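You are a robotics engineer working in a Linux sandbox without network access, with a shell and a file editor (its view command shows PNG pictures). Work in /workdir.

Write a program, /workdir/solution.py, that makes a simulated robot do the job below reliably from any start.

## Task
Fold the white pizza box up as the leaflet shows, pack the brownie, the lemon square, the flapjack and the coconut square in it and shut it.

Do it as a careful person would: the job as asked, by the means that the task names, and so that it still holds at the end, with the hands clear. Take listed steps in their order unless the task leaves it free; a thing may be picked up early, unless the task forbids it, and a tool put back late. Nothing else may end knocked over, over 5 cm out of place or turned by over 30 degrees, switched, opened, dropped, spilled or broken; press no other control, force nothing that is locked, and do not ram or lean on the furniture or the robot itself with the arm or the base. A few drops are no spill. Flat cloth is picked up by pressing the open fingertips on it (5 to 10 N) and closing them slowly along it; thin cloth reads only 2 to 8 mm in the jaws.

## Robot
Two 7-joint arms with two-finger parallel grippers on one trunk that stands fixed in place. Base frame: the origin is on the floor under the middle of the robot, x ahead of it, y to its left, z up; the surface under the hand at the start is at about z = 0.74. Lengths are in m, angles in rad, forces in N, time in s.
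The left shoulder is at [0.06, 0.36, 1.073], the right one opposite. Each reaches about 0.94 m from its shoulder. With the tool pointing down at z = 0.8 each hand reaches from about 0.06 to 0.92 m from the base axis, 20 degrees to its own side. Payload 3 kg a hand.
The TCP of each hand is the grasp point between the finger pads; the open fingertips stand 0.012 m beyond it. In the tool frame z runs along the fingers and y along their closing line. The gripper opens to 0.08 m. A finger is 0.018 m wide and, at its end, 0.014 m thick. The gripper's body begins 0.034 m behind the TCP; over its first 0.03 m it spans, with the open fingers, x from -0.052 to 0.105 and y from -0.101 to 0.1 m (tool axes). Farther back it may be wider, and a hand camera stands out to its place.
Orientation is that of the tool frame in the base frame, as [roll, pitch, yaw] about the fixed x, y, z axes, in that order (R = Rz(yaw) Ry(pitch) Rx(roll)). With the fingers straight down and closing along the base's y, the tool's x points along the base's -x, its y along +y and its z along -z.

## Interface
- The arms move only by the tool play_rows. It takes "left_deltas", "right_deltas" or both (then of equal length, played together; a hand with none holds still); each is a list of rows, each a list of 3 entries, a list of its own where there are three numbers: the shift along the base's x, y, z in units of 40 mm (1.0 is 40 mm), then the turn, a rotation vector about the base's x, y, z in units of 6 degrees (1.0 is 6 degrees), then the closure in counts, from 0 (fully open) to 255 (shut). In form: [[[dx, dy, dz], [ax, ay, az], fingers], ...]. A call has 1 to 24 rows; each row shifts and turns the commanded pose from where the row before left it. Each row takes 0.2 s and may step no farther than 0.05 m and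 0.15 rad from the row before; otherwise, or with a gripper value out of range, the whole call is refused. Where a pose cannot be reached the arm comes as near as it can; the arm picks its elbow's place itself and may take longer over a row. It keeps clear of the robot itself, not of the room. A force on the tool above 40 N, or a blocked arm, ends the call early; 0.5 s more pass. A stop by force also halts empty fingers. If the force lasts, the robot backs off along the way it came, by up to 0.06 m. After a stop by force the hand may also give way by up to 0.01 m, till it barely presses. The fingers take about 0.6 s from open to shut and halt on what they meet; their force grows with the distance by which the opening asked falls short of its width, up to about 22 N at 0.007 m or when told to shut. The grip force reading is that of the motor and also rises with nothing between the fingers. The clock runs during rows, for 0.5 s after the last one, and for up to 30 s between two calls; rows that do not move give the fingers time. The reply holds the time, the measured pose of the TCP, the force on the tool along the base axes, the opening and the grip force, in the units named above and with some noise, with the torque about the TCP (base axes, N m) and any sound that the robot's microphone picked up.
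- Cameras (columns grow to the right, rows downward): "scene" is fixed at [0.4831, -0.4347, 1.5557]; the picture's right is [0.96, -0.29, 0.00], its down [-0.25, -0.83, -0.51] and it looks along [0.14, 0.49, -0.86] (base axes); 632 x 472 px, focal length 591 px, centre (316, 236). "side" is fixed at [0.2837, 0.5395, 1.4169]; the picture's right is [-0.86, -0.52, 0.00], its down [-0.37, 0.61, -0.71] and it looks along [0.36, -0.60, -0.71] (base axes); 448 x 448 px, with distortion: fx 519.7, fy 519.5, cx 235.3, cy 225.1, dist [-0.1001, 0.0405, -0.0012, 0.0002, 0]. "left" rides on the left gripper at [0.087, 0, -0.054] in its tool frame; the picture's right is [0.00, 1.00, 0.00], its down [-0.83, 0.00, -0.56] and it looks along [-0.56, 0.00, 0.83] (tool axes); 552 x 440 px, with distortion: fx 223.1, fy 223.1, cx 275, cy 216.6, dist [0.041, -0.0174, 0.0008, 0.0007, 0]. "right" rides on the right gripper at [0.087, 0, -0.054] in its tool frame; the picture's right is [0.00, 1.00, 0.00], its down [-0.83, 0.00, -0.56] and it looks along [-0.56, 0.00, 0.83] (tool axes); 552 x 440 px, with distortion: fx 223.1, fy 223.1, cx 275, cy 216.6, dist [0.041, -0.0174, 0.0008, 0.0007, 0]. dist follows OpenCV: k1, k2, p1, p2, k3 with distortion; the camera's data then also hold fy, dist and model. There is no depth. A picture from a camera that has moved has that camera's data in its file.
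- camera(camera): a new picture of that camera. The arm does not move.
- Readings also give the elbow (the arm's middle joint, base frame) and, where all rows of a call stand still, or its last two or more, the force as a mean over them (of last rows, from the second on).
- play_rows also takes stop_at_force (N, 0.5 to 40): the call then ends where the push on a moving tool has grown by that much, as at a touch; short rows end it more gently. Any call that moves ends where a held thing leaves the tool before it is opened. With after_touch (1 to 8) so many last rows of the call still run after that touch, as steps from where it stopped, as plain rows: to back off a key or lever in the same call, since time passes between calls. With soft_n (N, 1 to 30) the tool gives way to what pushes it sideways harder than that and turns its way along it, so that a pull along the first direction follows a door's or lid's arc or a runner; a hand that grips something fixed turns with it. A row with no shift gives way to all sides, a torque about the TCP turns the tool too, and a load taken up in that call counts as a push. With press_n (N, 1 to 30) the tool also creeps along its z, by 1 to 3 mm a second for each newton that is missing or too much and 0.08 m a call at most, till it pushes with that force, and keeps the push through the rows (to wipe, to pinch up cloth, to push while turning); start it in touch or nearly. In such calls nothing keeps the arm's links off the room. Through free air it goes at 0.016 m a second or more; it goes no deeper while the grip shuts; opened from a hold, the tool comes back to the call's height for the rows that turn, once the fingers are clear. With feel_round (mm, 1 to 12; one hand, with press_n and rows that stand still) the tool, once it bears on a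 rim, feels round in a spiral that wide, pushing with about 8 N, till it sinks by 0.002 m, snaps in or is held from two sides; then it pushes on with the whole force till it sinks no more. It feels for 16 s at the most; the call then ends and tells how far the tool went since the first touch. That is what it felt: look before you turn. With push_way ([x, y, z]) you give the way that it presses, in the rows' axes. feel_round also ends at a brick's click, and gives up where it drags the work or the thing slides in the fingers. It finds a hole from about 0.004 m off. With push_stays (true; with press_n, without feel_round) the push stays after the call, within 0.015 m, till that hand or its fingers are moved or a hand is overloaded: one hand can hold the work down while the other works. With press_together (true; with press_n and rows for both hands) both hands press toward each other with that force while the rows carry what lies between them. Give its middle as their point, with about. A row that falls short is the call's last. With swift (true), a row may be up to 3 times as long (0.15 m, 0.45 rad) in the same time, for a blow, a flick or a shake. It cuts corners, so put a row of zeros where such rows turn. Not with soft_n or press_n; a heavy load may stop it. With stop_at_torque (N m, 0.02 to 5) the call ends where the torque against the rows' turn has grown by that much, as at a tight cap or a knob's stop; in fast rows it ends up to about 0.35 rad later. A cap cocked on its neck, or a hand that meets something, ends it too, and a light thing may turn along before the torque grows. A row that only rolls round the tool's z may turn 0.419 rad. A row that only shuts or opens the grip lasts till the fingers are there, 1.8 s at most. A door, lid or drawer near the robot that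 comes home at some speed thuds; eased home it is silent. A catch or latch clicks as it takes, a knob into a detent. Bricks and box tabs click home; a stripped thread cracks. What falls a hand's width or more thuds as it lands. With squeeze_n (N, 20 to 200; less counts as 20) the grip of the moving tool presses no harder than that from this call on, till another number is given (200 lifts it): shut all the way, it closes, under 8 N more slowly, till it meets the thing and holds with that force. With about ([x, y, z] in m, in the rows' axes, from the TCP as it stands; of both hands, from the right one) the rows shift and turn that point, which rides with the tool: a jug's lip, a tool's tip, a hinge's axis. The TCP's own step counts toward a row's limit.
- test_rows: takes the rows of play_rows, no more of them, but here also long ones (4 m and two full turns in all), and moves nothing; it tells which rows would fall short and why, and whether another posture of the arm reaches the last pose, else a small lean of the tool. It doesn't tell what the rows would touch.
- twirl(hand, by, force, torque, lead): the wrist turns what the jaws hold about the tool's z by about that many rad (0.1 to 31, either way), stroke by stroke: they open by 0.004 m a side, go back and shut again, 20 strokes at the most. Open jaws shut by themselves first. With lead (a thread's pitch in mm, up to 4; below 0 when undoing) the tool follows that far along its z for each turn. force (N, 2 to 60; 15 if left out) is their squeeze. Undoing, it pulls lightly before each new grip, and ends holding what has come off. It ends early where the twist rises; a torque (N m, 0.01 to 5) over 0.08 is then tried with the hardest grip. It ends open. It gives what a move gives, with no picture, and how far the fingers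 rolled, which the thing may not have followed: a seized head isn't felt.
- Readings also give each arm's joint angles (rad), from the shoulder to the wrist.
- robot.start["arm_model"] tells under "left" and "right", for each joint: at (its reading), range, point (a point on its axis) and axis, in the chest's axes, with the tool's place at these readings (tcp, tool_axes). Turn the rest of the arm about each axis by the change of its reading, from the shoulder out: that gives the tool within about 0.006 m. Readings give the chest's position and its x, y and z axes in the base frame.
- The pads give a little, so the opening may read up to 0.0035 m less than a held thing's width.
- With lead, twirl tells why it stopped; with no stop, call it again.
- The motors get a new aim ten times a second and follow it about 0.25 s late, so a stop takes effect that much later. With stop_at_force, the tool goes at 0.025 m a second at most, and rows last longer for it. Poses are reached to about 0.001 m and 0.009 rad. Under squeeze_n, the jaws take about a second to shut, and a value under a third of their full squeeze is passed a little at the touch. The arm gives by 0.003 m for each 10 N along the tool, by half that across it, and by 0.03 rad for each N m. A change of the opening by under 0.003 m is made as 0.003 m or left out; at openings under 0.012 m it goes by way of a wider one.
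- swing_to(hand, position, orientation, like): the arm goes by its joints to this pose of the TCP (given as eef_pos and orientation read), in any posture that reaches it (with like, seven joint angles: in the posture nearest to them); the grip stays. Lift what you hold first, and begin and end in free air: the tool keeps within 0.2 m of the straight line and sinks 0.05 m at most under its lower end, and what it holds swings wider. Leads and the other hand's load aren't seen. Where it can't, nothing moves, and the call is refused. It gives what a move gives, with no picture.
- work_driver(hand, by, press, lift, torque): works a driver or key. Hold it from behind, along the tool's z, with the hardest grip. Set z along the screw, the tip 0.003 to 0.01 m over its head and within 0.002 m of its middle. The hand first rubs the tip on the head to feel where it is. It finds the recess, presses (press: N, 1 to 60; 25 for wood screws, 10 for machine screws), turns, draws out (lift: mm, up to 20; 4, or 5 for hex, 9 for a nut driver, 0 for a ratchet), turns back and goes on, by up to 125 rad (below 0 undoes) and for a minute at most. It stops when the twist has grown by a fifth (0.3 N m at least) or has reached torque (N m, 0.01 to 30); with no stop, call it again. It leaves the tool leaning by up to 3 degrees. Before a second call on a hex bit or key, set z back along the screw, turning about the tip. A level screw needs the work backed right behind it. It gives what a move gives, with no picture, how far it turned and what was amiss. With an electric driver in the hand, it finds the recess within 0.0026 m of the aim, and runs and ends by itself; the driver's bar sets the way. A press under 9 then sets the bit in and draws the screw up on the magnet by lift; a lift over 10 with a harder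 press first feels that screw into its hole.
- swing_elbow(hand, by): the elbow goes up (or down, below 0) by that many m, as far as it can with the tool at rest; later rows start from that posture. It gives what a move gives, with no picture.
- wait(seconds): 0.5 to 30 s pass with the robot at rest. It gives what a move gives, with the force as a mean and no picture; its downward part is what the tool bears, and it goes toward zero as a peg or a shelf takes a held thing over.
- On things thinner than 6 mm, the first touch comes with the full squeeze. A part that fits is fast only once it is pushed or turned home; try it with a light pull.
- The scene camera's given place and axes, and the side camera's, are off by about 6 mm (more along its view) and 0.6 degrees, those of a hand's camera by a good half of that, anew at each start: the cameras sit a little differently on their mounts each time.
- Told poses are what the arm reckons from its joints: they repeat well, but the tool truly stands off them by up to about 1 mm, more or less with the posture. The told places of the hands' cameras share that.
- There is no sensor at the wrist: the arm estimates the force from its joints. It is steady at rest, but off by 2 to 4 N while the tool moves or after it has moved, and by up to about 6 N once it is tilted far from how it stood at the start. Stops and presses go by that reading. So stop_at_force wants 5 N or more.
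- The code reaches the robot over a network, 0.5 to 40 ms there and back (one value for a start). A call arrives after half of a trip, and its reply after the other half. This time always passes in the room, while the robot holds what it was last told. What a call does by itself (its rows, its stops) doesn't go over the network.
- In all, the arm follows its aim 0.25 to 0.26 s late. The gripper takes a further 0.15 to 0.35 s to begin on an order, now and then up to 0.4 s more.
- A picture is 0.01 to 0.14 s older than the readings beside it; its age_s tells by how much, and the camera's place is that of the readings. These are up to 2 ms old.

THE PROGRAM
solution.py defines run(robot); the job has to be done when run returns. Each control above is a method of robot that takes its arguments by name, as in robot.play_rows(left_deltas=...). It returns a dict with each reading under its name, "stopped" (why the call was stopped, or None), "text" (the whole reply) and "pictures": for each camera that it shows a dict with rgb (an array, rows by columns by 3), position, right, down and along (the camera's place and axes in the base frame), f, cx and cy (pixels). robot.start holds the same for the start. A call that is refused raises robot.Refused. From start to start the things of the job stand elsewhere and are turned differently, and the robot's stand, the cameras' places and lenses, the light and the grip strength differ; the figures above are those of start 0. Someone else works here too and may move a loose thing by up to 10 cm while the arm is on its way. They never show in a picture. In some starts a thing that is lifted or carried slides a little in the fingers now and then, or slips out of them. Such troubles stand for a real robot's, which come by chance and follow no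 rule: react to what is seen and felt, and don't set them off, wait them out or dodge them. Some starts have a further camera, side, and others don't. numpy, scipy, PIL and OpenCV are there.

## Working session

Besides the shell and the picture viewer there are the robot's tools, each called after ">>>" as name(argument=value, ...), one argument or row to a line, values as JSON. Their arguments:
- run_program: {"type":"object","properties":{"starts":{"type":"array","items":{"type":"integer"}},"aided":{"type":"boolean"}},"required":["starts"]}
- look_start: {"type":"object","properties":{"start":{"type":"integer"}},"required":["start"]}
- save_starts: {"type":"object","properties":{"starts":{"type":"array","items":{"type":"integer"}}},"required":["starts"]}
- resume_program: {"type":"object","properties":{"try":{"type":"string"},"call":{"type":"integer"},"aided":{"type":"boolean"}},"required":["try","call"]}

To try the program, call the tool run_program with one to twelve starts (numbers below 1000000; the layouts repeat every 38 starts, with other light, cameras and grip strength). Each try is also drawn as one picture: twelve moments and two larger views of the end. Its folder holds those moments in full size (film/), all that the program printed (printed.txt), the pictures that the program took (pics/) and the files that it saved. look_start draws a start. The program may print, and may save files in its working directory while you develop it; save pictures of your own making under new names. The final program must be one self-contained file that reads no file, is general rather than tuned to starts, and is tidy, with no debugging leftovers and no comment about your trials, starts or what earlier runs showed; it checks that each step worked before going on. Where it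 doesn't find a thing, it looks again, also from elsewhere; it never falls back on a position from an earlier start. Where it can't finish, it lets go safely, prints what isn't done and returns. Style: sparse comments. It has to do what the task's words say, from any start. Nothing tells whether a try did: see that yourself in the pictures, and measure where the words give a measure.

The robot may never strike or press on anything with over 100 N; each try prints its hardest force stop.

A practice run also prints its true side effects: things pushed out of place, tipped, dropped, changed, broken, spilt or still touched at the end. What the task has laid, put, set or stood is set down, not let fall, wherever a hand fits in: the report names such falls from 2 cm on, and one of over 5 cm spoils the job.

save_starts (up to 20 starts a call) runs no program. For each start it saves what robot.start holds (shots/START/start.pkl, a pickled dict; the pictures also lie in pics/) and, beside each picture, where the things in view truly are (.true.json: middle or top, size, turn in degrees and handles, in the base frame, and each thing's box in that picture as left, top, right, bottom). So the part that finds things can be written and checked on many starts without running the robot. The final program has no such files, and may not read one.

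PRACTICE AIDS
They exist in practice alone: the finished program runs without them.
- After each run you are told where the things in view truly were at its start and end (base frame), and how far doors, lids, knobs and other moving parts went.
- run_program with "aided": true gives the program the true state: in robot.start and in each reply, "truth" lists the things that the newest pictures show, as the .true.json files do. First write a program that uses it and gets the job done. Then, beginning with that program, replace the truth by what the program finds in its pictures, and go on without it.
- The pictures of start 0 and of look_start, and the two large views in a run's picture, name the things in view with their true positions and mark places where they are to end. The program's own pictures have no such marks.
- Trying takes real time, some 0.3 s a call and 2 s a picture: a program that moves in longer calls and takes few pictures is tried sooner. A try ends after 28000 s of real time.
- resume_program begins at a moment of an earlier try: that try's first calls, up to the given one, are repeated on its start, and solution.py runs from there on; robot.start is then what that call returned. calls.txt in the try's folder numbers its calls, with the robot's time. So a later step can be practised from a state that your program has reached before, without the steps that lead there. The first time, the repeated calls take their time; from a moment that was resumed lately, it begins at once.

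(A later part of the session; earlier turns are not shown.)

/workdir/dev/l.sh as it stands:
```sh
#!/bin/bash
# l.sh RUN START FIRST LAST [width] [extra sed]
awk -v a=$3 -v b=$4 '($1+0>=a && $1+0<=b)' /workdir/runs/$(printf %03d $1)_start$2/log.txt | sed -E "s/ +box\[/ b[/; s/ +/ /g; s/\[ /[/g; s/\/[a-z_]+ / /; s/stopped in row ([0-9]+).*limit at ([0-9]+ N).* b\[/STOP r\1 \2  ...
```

```bash
cd /workdir; dev/l.sh 77 40 76 90 150 's/ \(b z.*//; s/ b\[.*//'; dev/l.sh 77 40 126 134 150 's/ \(b z.*//; s/ b\[.*//';  dev/l.sh 77 40 166 178 150 's/ \(b z.*//; s/ b\[.*//'
```

```text
76 59s hover F[200.2 -10.3 47.4] e[-0.1 -0.3 0.1] F[0.9 -1.3 0.5] o63.3
77 60s take_cake F[200.2 -10.2 17. ] e[-0.1 -0.2 -0.1] F[0.1 -0.2 0.6] o63.3
78 62s take_cake F[200.4 -9.9 17.4] e[0.1 -0. 0.1] F[0.4 0.2 0.9] o44.7
79 63s take_cake F[200.5 -9.3 29.3] e[0.1 0.6 0. ] F[0.2 -1.2 1.2] o44.5
81 66s carry_cake F[136. -8.2 70.9] e[0. 0. 0.] F[1.7 0.4 1.1] o44.5
82 69s put_cake_back F[199.9 -9.9 17.9] e[-0.4 -0. 0.6] F[0.8 -0.5 1.2] o44.7
83 70s let_cake_go F[199.9 -9.9 17.8] e[-0.4 -0. 0.5] F[1.1 -0.4 1.1] o54.5
84 71s let_cake_go F[200.6 -9.4 75.4] e[0.1 0.2 0.2] F[1.3 -0.2 0.6] o54.5
85 72s withdraw F[200.6 -9.2 99.6] e[0. 0.1 -0.2] F[1.2 -0.3 0.9] o54.5
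86 78s views_from F[6. 78.1 170. ] e[-0.2 -0. 0. ] F[0.9 0.1 1.7] o79.5 B[-20.7 -189.4 169.4] e[-0.3 0.3 -0.3] F[0.2 0.3 0.4] o80.0
87 79s views_from F[-20. 89.3 170.9] e[-0. -0.3 0.5] F[0.3 -0.3 0.1] o79.5 B[-19.8 -189.5 170.1] e[0.1 0.2 0.1] F[0.6 0.8 -0.2] o80.0
126 106s carry_cake F[136.6 -9.5 70.7] e[0. 0. 0.] F[1.5 0.1 0.3] o45.7
127 109s put_cake_back F[200.7 -11.5 19.5] e[0.2 0.2 1.5] F[1.8 -0.9 2.8] o46.0
128 110s let_cake_go F[200.6 -11.6 18.2] e[0.2 0.1 0.2] F[1.4 -1.4 1.2] o55.0
129 111s let_cake_go F[200.3 -11.5 74.8] e[-0.1 0.1 -0.1] F[1.3 0.3 0.6] o55.0
130 112s withdraw F[200.4 -11.3 100.3] e[0.1 0.1 0.1] F[1.6 -0.4 0.4] o55.0
131 118s views_from F[6.2 77.3 170.2] e[-0.1 -0.2 0.1] F[0.1 -0.6 0.4] o80.0 B[-19.8 -189.6 169.9] e[0.1 0.2 -0. ] F[0.5 1.3 -0.3] o80.0
132 119s views_from F[-19.6 89.9 170.5] e[0.2 -0. 0.3] F[0.7 -0.6 1.1] o80.0 B[-19.9 -189.5 170.9] e[0.1 0.2 0.5] F[0.4 0.9 0. ] o80.0
166 138s hover F[200.1 -13.5 46.9] e[0.1 -0. -0.1] F[1.1 -0.6 0.4] o63.0
167 139s take_cake F[200. -13. 17.1] e[0. 0.2 -0. ] F[1.1 0.1 1. ] o63.0
168 141s take_cake F[200.1 -13. 16.1] e[0.2 0.4 -1. ] F[0.8 -0.1 1.2] o46.2
169 142s take_cake F[200.3 -13.4 28.5] e[0.4 -0. -0.6] F[2. -0.3 0.6] o38.5
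171 145s carry_cake F[137.2 -11.8 71.3] e[0. 0. 0.] F[1. -0.2 -0.2] o46.5
172 148s put_cake_back F[201. -14.8 26.7] e[1.1 -1.4 9.6] F[-1.1 -0.5 14.4] o46.5
173 151s let_cake_go F[201.4 -15.1 29.1] e[1.5 -1.7 12. ] F[0.8 -0.5 2.8] o54.5
174 152s let_cake_go F[200. -12.2 75.4] e[-0. 0. -0.] F[1.4 -0.3 0.5] o54.5
175 153s withdraw F[199.6 -12.8 100.2] e[-0.2 -0.3 0.1] F[1. 0.2 0.6] o54.5
176 158s views_from F[5.5 77.5 169.4] e[-0.4 -0.1 -0.3] F[0.5 -1.3 0.5] o80.0 B[-19.6 -189.5 169.6] e[0.2 0.2 -0.2] F[1.6 0.9 -0.7] o80.0
177 160s views_from F[-19.3 89.5 169.9] e[0.4 -0.3 -0. ] F[0.4 0. 1.5] o80.0 B[-19.4 -189.7 169.4] e[0.3 0.2 -0.3] F[1.4 1. -1.2] o80.0
```

```bash
cd /workdir; wc -l src/*.py; cat dev/mk.sh; cat src/core.py
```

```text
   74 src/aid.py
  277 src/core.py
   60 src/debug.py
  207 src/fold.py
  308 src/job.py
   63 src/lid.py
  156 src/pack.py
  106 src/plan.py
  140 src/room.py
  314 src/see.py
   80 src/shut.py
 1785 total
#!/bin/bash
# usage: mk.sh [RUN START CALL] < run body      (STATE is the job's state at that call)
cd /workdir; cat src/core.py src/debug.py src/see.py src/room.py src/fold.py src/lid.py src/shut.py src/pack.py src/plan.py src/job.py src/aid.py > solution.py
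if [ -n "$1" ]; then python3 - "$@" >> solution.py <<'PY'
import sys,pickle,base64,zlib
f=open('/workdir/runs/%03d_start%s/shots.pkl'%(int(sys.argv[1]),sys.argv[2]),'rb'); best=None
try:
    while 1:
        d=pickle.load(f)
        if d['kind']=='state' and d['n']<=int(sys.argv[3]): best=d
except EOFError: pass
print('\nSTATE = %r'%base64.b64encode(zlib.compress(pickle.dumps(best))))
PY
fi
printf '\n\n' >> solution.py; cat >> solution.py; python3 -c "import ast;ast.parse(open('solution.py').read())"
import contextlib
import re

import cv2
import numpy as np
from scipy import ndimage, optimize
from scipy.spatial.transform import Rotation

# The work frame has its origin on the table under the middle of the box's floor,
# X away from the robot, Y toward the box's front wall and Z up.
EX, EY, EZ = np.eye(3)
CARD = 0.003
TIP = 0.012
FINGER = 0.014
GIVE, DRIFT = 0.00055, 0.00016
SHOULDERS = {'left': np.array([0.06, 0.36, 1.073]), 'right': np.array([0.06, -0.36, 1.073])}
FRONT, BACK = 'front hand', 'back hand'
SHUT, OPEN = 255, 0


class Trouble(Exception):
    """A step that could not be done."""


def vec(*values):
    return np.array(values, float)


def cos(degrees):
    return np.cos(np.radians(degrees))


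def sin(degrees):
    return np.sin(np.radians(degrees))


def turn(axis, degrees):
    return Rotation.from_rotvec(np.asarray(axis) * np.radians(degrees)).as_matrix()


def counts(opening):
    return int(np.clip(round(255 * (1 - opening / 0.08)), 0, 255))


def posture(camera, toward=EX, lean=0.0):
    """Fingers down, hand camera on the side `camera`, wrist leaning `toward`."""
    upright = np.column_stack([camera, np.cross(-EZ, camera), -EZ])
    return turn(np.cross(EZ, toward), lean) @ upright


def arm_of(hand, mirrored):
    return 'left' if (hand == FRONT) != mirrored else 'right'


def outer_side(hand):
    return EY if hand == FRONT else -EY


def heading(hand, axes):
    """How far a hand is turned from having its camera on the near side; a wrist turns farther outward than inward."""
    side = outer_side(hand)[1]
    return side * ((side * np.degrees(np.arctan2(-axes[0, 1], axes[1, 1])) + 230) % 360 - 230)


def arm_pose(model, joints):
    """The TCP, the tool's axes and the axis of the elbow at these joint angles, in the chest's frame."""
    spin, shift, axes = np.eye(3), np.zeros(3), []
    for point, axis, change in zip(np.array(model['point']), np.array(model['axis']), joints - model['at']):
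        own = Rotation.from_rotvec(axis * change).as_matrix()
        spin, shift = spin @ own, shift + spin @ (point - own @ point)
        axes.append(spin @ axis)
    return shift + spin @ model['tcp'], spin @ model['tool_axes'], axes[3]


def swivelled(model, joints, tilt):
    """The joint angles that keep the tool's pose and tilt the axis of the elbow by this angle."""
    tcp, axes, _ = arm_pose(model, joints)

    def misses(angles):
        new_tcp, new_axes, elbow = arm_pose(model, angles)
        return np.concatenate([3 * (new_tcp - tcp), (new_axes - axes).ravel(), [elbow[2] - sin(tilt)]])

    return optimize.least_squares(misses, [-0.9, 0.5, 1.3, 1.9, -0.4, 1.1, 0.0], bounds=np.transpose(model['range'])).x


class Hands:
    """Moves the midpoint between the fingertips, in the work frame."""

    batch = 24

    def __init__(self, robot):
        self.robot = robot
        self.reply = robot.start
        self.aims = {arm: self.measured(arm) for arm in ('left', 'right')}
        self.grips = {arm: counts(self.reply[arm + '_opening']) for arm in self.aims}
        self.clicks = 0
        self.set_frame(np.zeros(3), 0.0, False)

    def set_frame(self, origin, yaw, mirrored):
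        self.origin, self.yaw, self.mirrored = np.array(origin, float), yaw, mirrored
        self.flip = np.diag([1.0, -1.0 if mirrored else 1.0, 1.0])
        self.axes = turn(EZ, yaw) @ self.flip
        self.arm = {hand: arm_of(hand, mirrored) for hand in (FRONT, BACK)}

    def measured(self, arm):
        return (np.array(self.reply[arm + '_eef_pos']),
                Rotation.from_euler('xyz', self.reply[arm + '_orientation']).as_matrix())

    def to_work(self, tcp, axes):
        return self.axes.T @ (tcp + TIP * axes[:, 2] - self.origin), self.axes.T @ axes @ self.flip

    def to_base(self, tip, axes):
        axes = self.axes @ axes @ self.flip
        return self.origin + self.axes @ tip - TIP * axes[:, 2], axes

    def aim(self, hand):
        return self.to_work(*self.aims[self.arm[hand]])

    def at(self, hand):
        return self.to_work(*self.measured(self.arm[hand]))

    def force(self, hand):
        return self.axes.T @ np.array(self.reply[self.arm[hand] + '_force'])

    def read(self, hand, what):
        return self.reply[self.arm[hand] + '_' + what]

    def track(self, hand, points, step, swing=8.0):
        """Base-frame (tcp, axes, grip) for each row through points of (tip[, axes[, grip]])."""
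        tip, axes = self.aim(hand)
        grip, rows = self.grips[self.arm[hand]], []
        for point in points:
            new_tip, new_axes, new_grip = (*point, None, None)[:3]
            new_axes = axes if new_axes is None else new_axes
            grip = grip if new_grip is None else new_grip
            yaw = heading(hand, new_axes) - heading(hand, axes)
            tilt = Rotation.from_matrix(turn(EZ, -yaw) @ new_axes @ axes.T).as_rotvec(degrees=True)
            angle = np.linalg.norm(tilt + yaw * EZ)
            count = max(1, int(np.ceil(max(np.linalg.norm(new_tip - tip) / step, angle / swing) - 1e-6)))
            for part in np.arange(1, count + 1) / count:
                between = turn(EZ, yaw * part) @ turn(tilt, part) @ axes
                rows.append((*self.to_base(tip + (new_tip - tip) * part, between), grip))
            tip, axes = new_tip, new_axes
        return rows

    def deltas(self, arm, rows):
        tcp, axes = self.aims[arm]
        out = []
        for new_tcp, new_axes, grip in rows:
            spin = Rotation.from_matrix(new_axes @ axes.T).as_rotvec(degrees=True)
            out.append([((new_tcp - tcp) / 0.04).tolist(), (spin / 6).tolist(), int(grip)])
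            tcp, axes = new_tcp, new_axes
        return out

    def play(self, paths, step=0.045, free=False, carrying=False, **options):
        """Plays a path for each hand; tells whether a touch ended it."""
        tracks = {self.arm[hand]: self.track(hand, points, step) for hand, points in paths.items()}
        length = max(map(len, tracks.values()))
        for rows in tracks.values():
            rows += rows[-1:] * (length - len(rows))
        first = 0
        while first < length:
            parts = {arm: rows[first:first + self.batch] for arm, rows in tracks.items()}
            self.reply = self.robot.play_rows(
                **{arm + '_deltas': self.deltas(arm, rows) for arm, rows in parts.items()}, **options)
            stopped = self.reply['stopped']
            self.clicks += (self.reply.get('heard') or '').count('click')
            for arm, rows in parts.items():
                self.update_aim(arm, rows, stopped, free)
            self.log(paths)
            short = re.search(r'.*out of reach\D*(\d*).*', self.reply['text'])
            if short:
                self.aims.update({arm: self.measured(arm) for arm in parts})
                if not re.search(r'short by 0\.0(0[0-3])? m and 0\.0([0-3]\d*)? rad', short.group()):
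                    raise Trouble(short.group())
            if not stopped:
                first += int(short.group(1)) if short else self.batch
            elif 'as was asked' in stopped:
                return True
            elif 'left the tool' in stopped and not carrying:
                first += int(re.search(r'row (\d+)', stopped).group(1))
            else:
                raise Trouble(stopped)
        return False

    def update_aim(self, arm, rows, stopped, free):
        tcp, axes = self.measured(arm)
        row = re.search(r'row (\d+)', stopped or '')
        goal, goal_axes, self.grips[arm] = rows[min(int(row.group(1)), len(rows)) - 1 if row else -1]
        if stopped and 'as was asked' in stopped:
            way = goal - self.aims[arm][0]
            self.aims[arm] = goal + way * ((tcp - goal) @ way) / max(way @ way, 1e-12), goal_axes
        elif stopped or np.linalg.norm(tcp - goal) > 0.02:
            self.aims[arm] = tcp, axes
        elif free:
            # In free air the reading corrects what stops have left of error in the aim.
            share = 1.0 if np.linalg.norm(tcp - goal) > 0.0012 else 0.5
            slip = Rotation.from_matrix(axes @ goal_axes.T).as_rotvec()
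            self.aims[arm] = goal + share * (tcp - goal), Rotation.from_rotvec(slip / 2).as_matrix() @ goal_axes
        else:
            self.aims[arm] = goal, goal_axes

    def log(self, paths):
        pass

    def follow(self, hand, points, **options):
        return self.play({hand: points}, **options)

    def shift(self, hand, by, grip=None, **options):
        return self.follow(hand, [(self.aim(hand)[0] + by, None, grip)], **options)

    def touch(self, hand, by, force=5.0, step=0.002):
        return self.shift(hand, by, step=max(step, np.linalg.norm(by) / 23), stop_at_force=force)

    def drift(self, hand):
        """A pressing arm slides away from its shoulder; this shift, for each newton, takes that back."""
        outward = (self.aims[self.arm[hand]][0] - SHOULDERS[self.arm[hand]]) * vec(1, 1, 0)
        return -DRIFT * self.axes.T @ outward / np.linalg.norm(outward)

    def press(self, hand, force):
        """Presses down, and goes on pressing till the hand is moved."""
        arm, height = self.arm[hand], self.at(hand)[0][2]
        back = max(force - self.force(hand)[2], 0) * self.drift(hand)
        self.follow(hand, [(self.aim(hand)[0] + part * back,) for part in (0.4, 0.8, 1.0)],
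                    press_n=force, push_way=[0, 0, -1], push_stays=True)
        self.aims[arm][0][2] = self.measured(arm)[0][2] - GIVE * force
        if self.force(hand)[2] < force / 2 or self.at(hand)[0][2] < height - 0.009:
            raise Trouble(f'the {hand} finds nothing firm to press on')

    def route(self, hand, tip, axes, grip=None, height=0.085):
        """Up, across at `height`, and down to the pose."""
        here = self.aim(hand)[0]
        points = [(vec(*here[:2], height),)] if here[2] < height - 0.003 else []
        points.append((vec(*tip[:2], max(height, tip[2])), axes, grip))
        return points + ([(tip,)] if tip[2] < height else [])

    def travel(self, goals, height=0.085):
        """Takes each hand through free air to its goal of (tip, axes[, grip])."""
        self.play({hand: self.route(hand, *goal, height=height) for hand, goal in goals.items()}, free=True)
        for limit in (0.0012, 0.004):
            off = {hand: [goal] for hand, goal in goals.items()
                   if np.linalg.norm(self.at(hand)[0] - goal[0]) > limit}
            if off and limit > 0.002:
                raise Trouble(f'the {next(iter(off))} does not reach its place')
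            if off:
                self.play(off, free=True)

    def withdraw(self, height=0.1):
        """Lets go of the card and takes the hands straight up."""
        for hand in (BACK, FRONT) * 2:
            (tip, axes), opening = self.at(hand), self.read(hand, 'opening')
            if tip[2] < height - 0.02:
                self.aims[self.arm[hand]] = self.measured(self.arm[hand])
                grip = counts(opening + 0.02) if 0.001 < opening < 0.012 else None
                with contextlib.suppress(Trouble):
                    self.follow(hand, [(tip, axes, grip), (vec(*tip[:2], height),)], step=0.012, free=True)

    def reaches(self, hand, poses):
        rows = self.deltas(self.arm[hand], self.track(hand, poses, 0.5, 40.0))
        return 'fall short' not in self.robot.test_rows(**{self.arm[hand] + '_deltas': rows})['text']

    def spread_elbow(self, hand, tilt):
        """Swings the elbow outward by this angle, so that the forearm leaves the other arm room."""
        arm = self.arm[hand]
        model, outward = self.robot.start['arm_model'][arm], 1 if arm == 'right' else -1
        for extra in (0, 7, -5):
            joints = np.array(self.read(hand, 'joint angles'))
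            if abs(outward * arm_pose(model, joints)[2][2] - sin(tilt)) < sin(9) and joints[1] > 0:
                return
            with contextlib.suppress(self.robot.Refused):
                self.reply = self.robot.swing_to(hand=arm, position=list(self.read(hand, 'eef_pos')),
                                                 orientation=list(self.read(hand, 'orientation')),
                                                 like=swivelled(model, joints, outward * (tilt + extra)).tolist())
                self.aims[arm] = self.measured(arm)

    def wait(self, seconds):
        self.reply = self.robot.wait(seconds=seconds)
```

```bash
cd /workdir; cat src/pack.py
```

```text
# Each cake's place on the floor, and whether the jaws close across the box there.
PLACES = {'brownie': (0.010, -0.050, True), 'lemon square': (-0.046, -0.018, False),
          'flapjack': (-0.014, 0.042, True), 'coconut square': (0.046, 0.020, False)}
PINCH_HEIGHT, PAD_MIDDLE, CARRY_RISE = 0.0135, 0.0065, 0.056
AROUND, HOLDING, LOOSE = 0.063, 0.046, 0.055
RIM_POINTS = np.array([(x, y, 0) for x in np.linspace(-1, 1, 5) for y in np.linspace(-1, 1, 5)]) * CAKE / 2


def pinch(point, yaw, lean):
    """The pose that has the pads on `point`; at yaw 0 the camera is on the near side, and the hand leans to it."""
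    axes = turn(EZ, yaw) @ posture(-EX, -EX, lean)
    return point + PAD_MIDDLE * axes[:, 2], axes


def overhead(foot, yaw):
    """The pose from which the camera sees a cake past the box's walls."""
    return pinch(foot + turn(EZ, yaw) @ vec(0.045, 0, 0.095), yaw, 0)


def parked(hands, hand):
    return hands.to_work(SHOULDERS[hands.arm[hand]] + vec(0.42, 0, -0.06), posture(-EX))


def in_box(foot):
    return np.abs(foot[:2]).max() < 0.075


def on_cakes(points, cakes, margin):
    return any((np.abs((points - foot) @ turn(EZ, yaw)) < vec(CAKE / 2, CAKE / 2, CAKE_HEIGHT) + margin).all(1).any()
               for foot, yaw in cakes)


def fits(tip, axes, opening, cakes):
    """Whether the hand, so far open, stays off the box's walls and these cakes."""
    fingers = tip + np.array([(x, side * (opening / 2 + out), z) for x in (-0.009, 0, 0.009) for side in (-1, 1) for out, z in
                              ((0, 0), (0.005, 0), (0.01, 0), (FINGER, 0), (0.019, -0.015), (0.026, -0.025))]) @ axes.T
    body = tip + BODY @ axes.T
    off_fingers, off_body = (np.abs(points[:, :2]).max(1) - 0.082 for points in (fingers, body))
    return not (on_cakes(fingers, cakes, 0.001) or (np.abs(off_fingers) < 0.004).any()
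                or ((off_body < 0.01) & (body[:, 2] < 0.0535)).any())


def free_place(name, cakes):
    """The place nearest to a cake's own that these cakes leave free for it and the fingers, or None."""
    *own, own_way = PLACES[name]
    places = [(x, y, across) for x in np.arange(-0.05, 0.0501, 0.002) for y in np.arange(-0.052, 0.0481, 0.002)
              for across in (False, True)]
    for x, y, across in sorted(places, key=lambda place: np.hypot(*(vec(*place[:2]) - own)) + 0.03 * (place[2] != own_way)):
        foot = vec(x, y, CARD)
        if not on_cakes(foot + RIM_POINTS, cakes, 0.005) and fits(*pinch(foot + PINCH_HEIGHT * EZ, 90 * across, 0), LOOSE, cakes):
            return x, y, across
    return None


def leave_room(names, cakes):
    """Whether these cakes in the box leave room for the named ones."""
    place = names and free_place(names[0], cakes)
    return not names or bool(place and leave_room(names[1:], cakes + [(vec(*place[:2], CARD), 0.0)]))


class Grip:
    """A way to take a cake: the hand's yaw and lean, and how far short of the cake's middle the pads lie."""

    def __init__(self, hand, foot, yaw, opening, turned, lean, short):
        self.hand, self.foot, self.opening, self.yaw, self.lean, self.short = hand, foot, opening, yaw + turned, lean, short
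        self.point = foot + PINCH_HEIGHT * EZ - short * turn(EZ, self.yaw) @ EX * (-1 if lean < 0 else 1)

    def pose(self, rise=0.0):
        return pinch(self.point + rise * EZ, self.yaw, self.lean)

    def near(self, other, distance):
        return np.linalg.norm(self.foot - other.foot) < distance and abs(self.yaw - other.yaw) < 15

    def approach(self):
        """Poses that turn the hand high up and on the robot's side of the cake, and end where it sees the cake."""
        before = 0.1 if self.lean >= 0 else 0.19
        poses = [pinch(self.point - back * EX + 0.11 * EZ, self.yaw * part, self.lean * part)
                 for back, part in ((before, 0.5), (before, 1), (0.1 if self.lean >= 0 else 0.06, 1))]
        return poses + [overhead(self.foot, self.yaw)] * bool(in_box(self.foot))

    def cake(self, tip, axes):
        """The held cake's corners, with the hand at this pose."""
        first_tip, first_axes = self.pose()
        return tip + (self.foot + CAKE_POINTS @ turn(EZ, self.yaw).T - first_tip) @ first_axes @ axes.T


def plan_grip(hands, hand, foot, yaw, others, afar=False):
    """The grip that reaches a cake with the least lean."""
    yaw, roll = (yaw + 45) % 90 - 45, -outer_side(hand)[1]
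    ways = [(0, lean, short) for lean, short in ((0, 0), (5, 0), (10, 0), (14, 0.002), (18, 0.004), (22, 0.006), (25, 0.008),
                                                   (28, 0.010), (31, 0.012))]
    ways += [(180 * roll, -lean, short) for lean, short in ((20, 0.004), (26, 0.006), (32, 0.008), (38, 0.010), (44, 0.012))]
    upright = [(turned, 0, short) for short in (0, 0.008, -0.008, 0.014, -0.014) for turned in (0, 90 * roll, -90 * roll)]
    for opening in (AROUND, LOOSE):
        for way in upright if in_box(foot) else ways + upright:
            grip = Grip(hand, foot, yaw, opening, *way)
            farther = [(tip + 0.004 * EX, axes) for tip, axes in (grip.pose(0.07), grip.pose())]
            if fits(*grip.pose(), opening, others) and hands.reaches(hand, grip.approach() * afar + farther):
                return grip
    raise Trouble('a cake is out of reach')


def take_cake(hands, grip):
    hands.follow(grip.hand, [grip.pose(rise) for rise in (0.015, 0.005, 0)], free=True)
    hands.follow(grip.hand, [(*grip.pose(), counts(HOLDING))])
    hands.follow(grip.hand, [grip.pose(rise) for rise in (0.003, 0.012)])


def setting(grip, place, angle, slid=0.0):
    """The pose over a place while the cake, which hangs at `angle`, turns down about its low edge."""
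    x, y, across = place
    yaw = -90 * outer_side(grip.hand)[1] * across
    ahead, reach = turn(EZ, yaw) @ EX, CAKE / 2 + grip.short
    slack = reach - reach * cos(angle) + PINCH_HEIGHT * sin(angle)
    point = vec(x, y, CARD + reach * sin(angle) + PINCH_HEIGHT * cos(angle))
    return point + ((0.6 * slack - grip.short) * (-1 if grip.lean < 0 else 1) + slid) * ahead, yaw


def flight(grip, place):
    """The poses that take a cake over the wall."""
    end, yaw = setting(grip, place, abs(grip.lean))
    start = vec(*grip.point[:2], CARD + PINCH_HEIGHT)
    return [pinch(start + (end - start) * part + CARRY_RISE * EZ, grip.yaw + (yaw - grip.yaw) * part, grip.lean * (1 - part))
            for part in np.linspace(0, 1, 9)]


def carry_cake(hands, grip, place):
    try:
        hands.follow(grip.hand, flight(grip, place), step=0.03)
    except Trouble:
        put_cake_back(hands, grip, place)
        raise


def put_cake_back(hands, grip, place):
    path, here = flight(grip, place), hands.at(grip.hand)[0]
    reached = np.argmin([np.linalg.norm(tip - here) for tip, _ in path])
    hands.follow(grip.hand, path[reached::-1] + [grip.pose(rise) for rise in (0.02, 0.005, 0)], step=0.03)


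def set_cake_down(hands, grip, place, slid):
    tilt = abs(grip.lean)
    over, yaw = setting(grip, place, tilt, slid)
    path = [pinch(over + part * CARRY_RISE * EZ, yaw, 0) for part in (1, 0.6, 0.25, 0.08)]
    hands.follow(grip.hand, path + [pinch(*setting(grip, place, angle, slid), 0) for angle in np.linspace(tilt, 0, 2 + int(tilt / 8))])


def let_cake_go(hands, hand):
    """Opens the hand; a cake that is still aloft is first lowered till it rests on something."""
    with contextlib.suppress(Trouble):
        if hands.aim(hand)[0][2] > 0.022:
            hands.touch(hand, (0.012 - hands.aim(hand)[0][2]) * EZ)
    hands.shift(hand, np.zeros(3), counts(LOOSE))
    hands.follow(hand, [(vec(*hands.aim(hand)[0][:2], 0.075),)], step=0.02, free=True)
```

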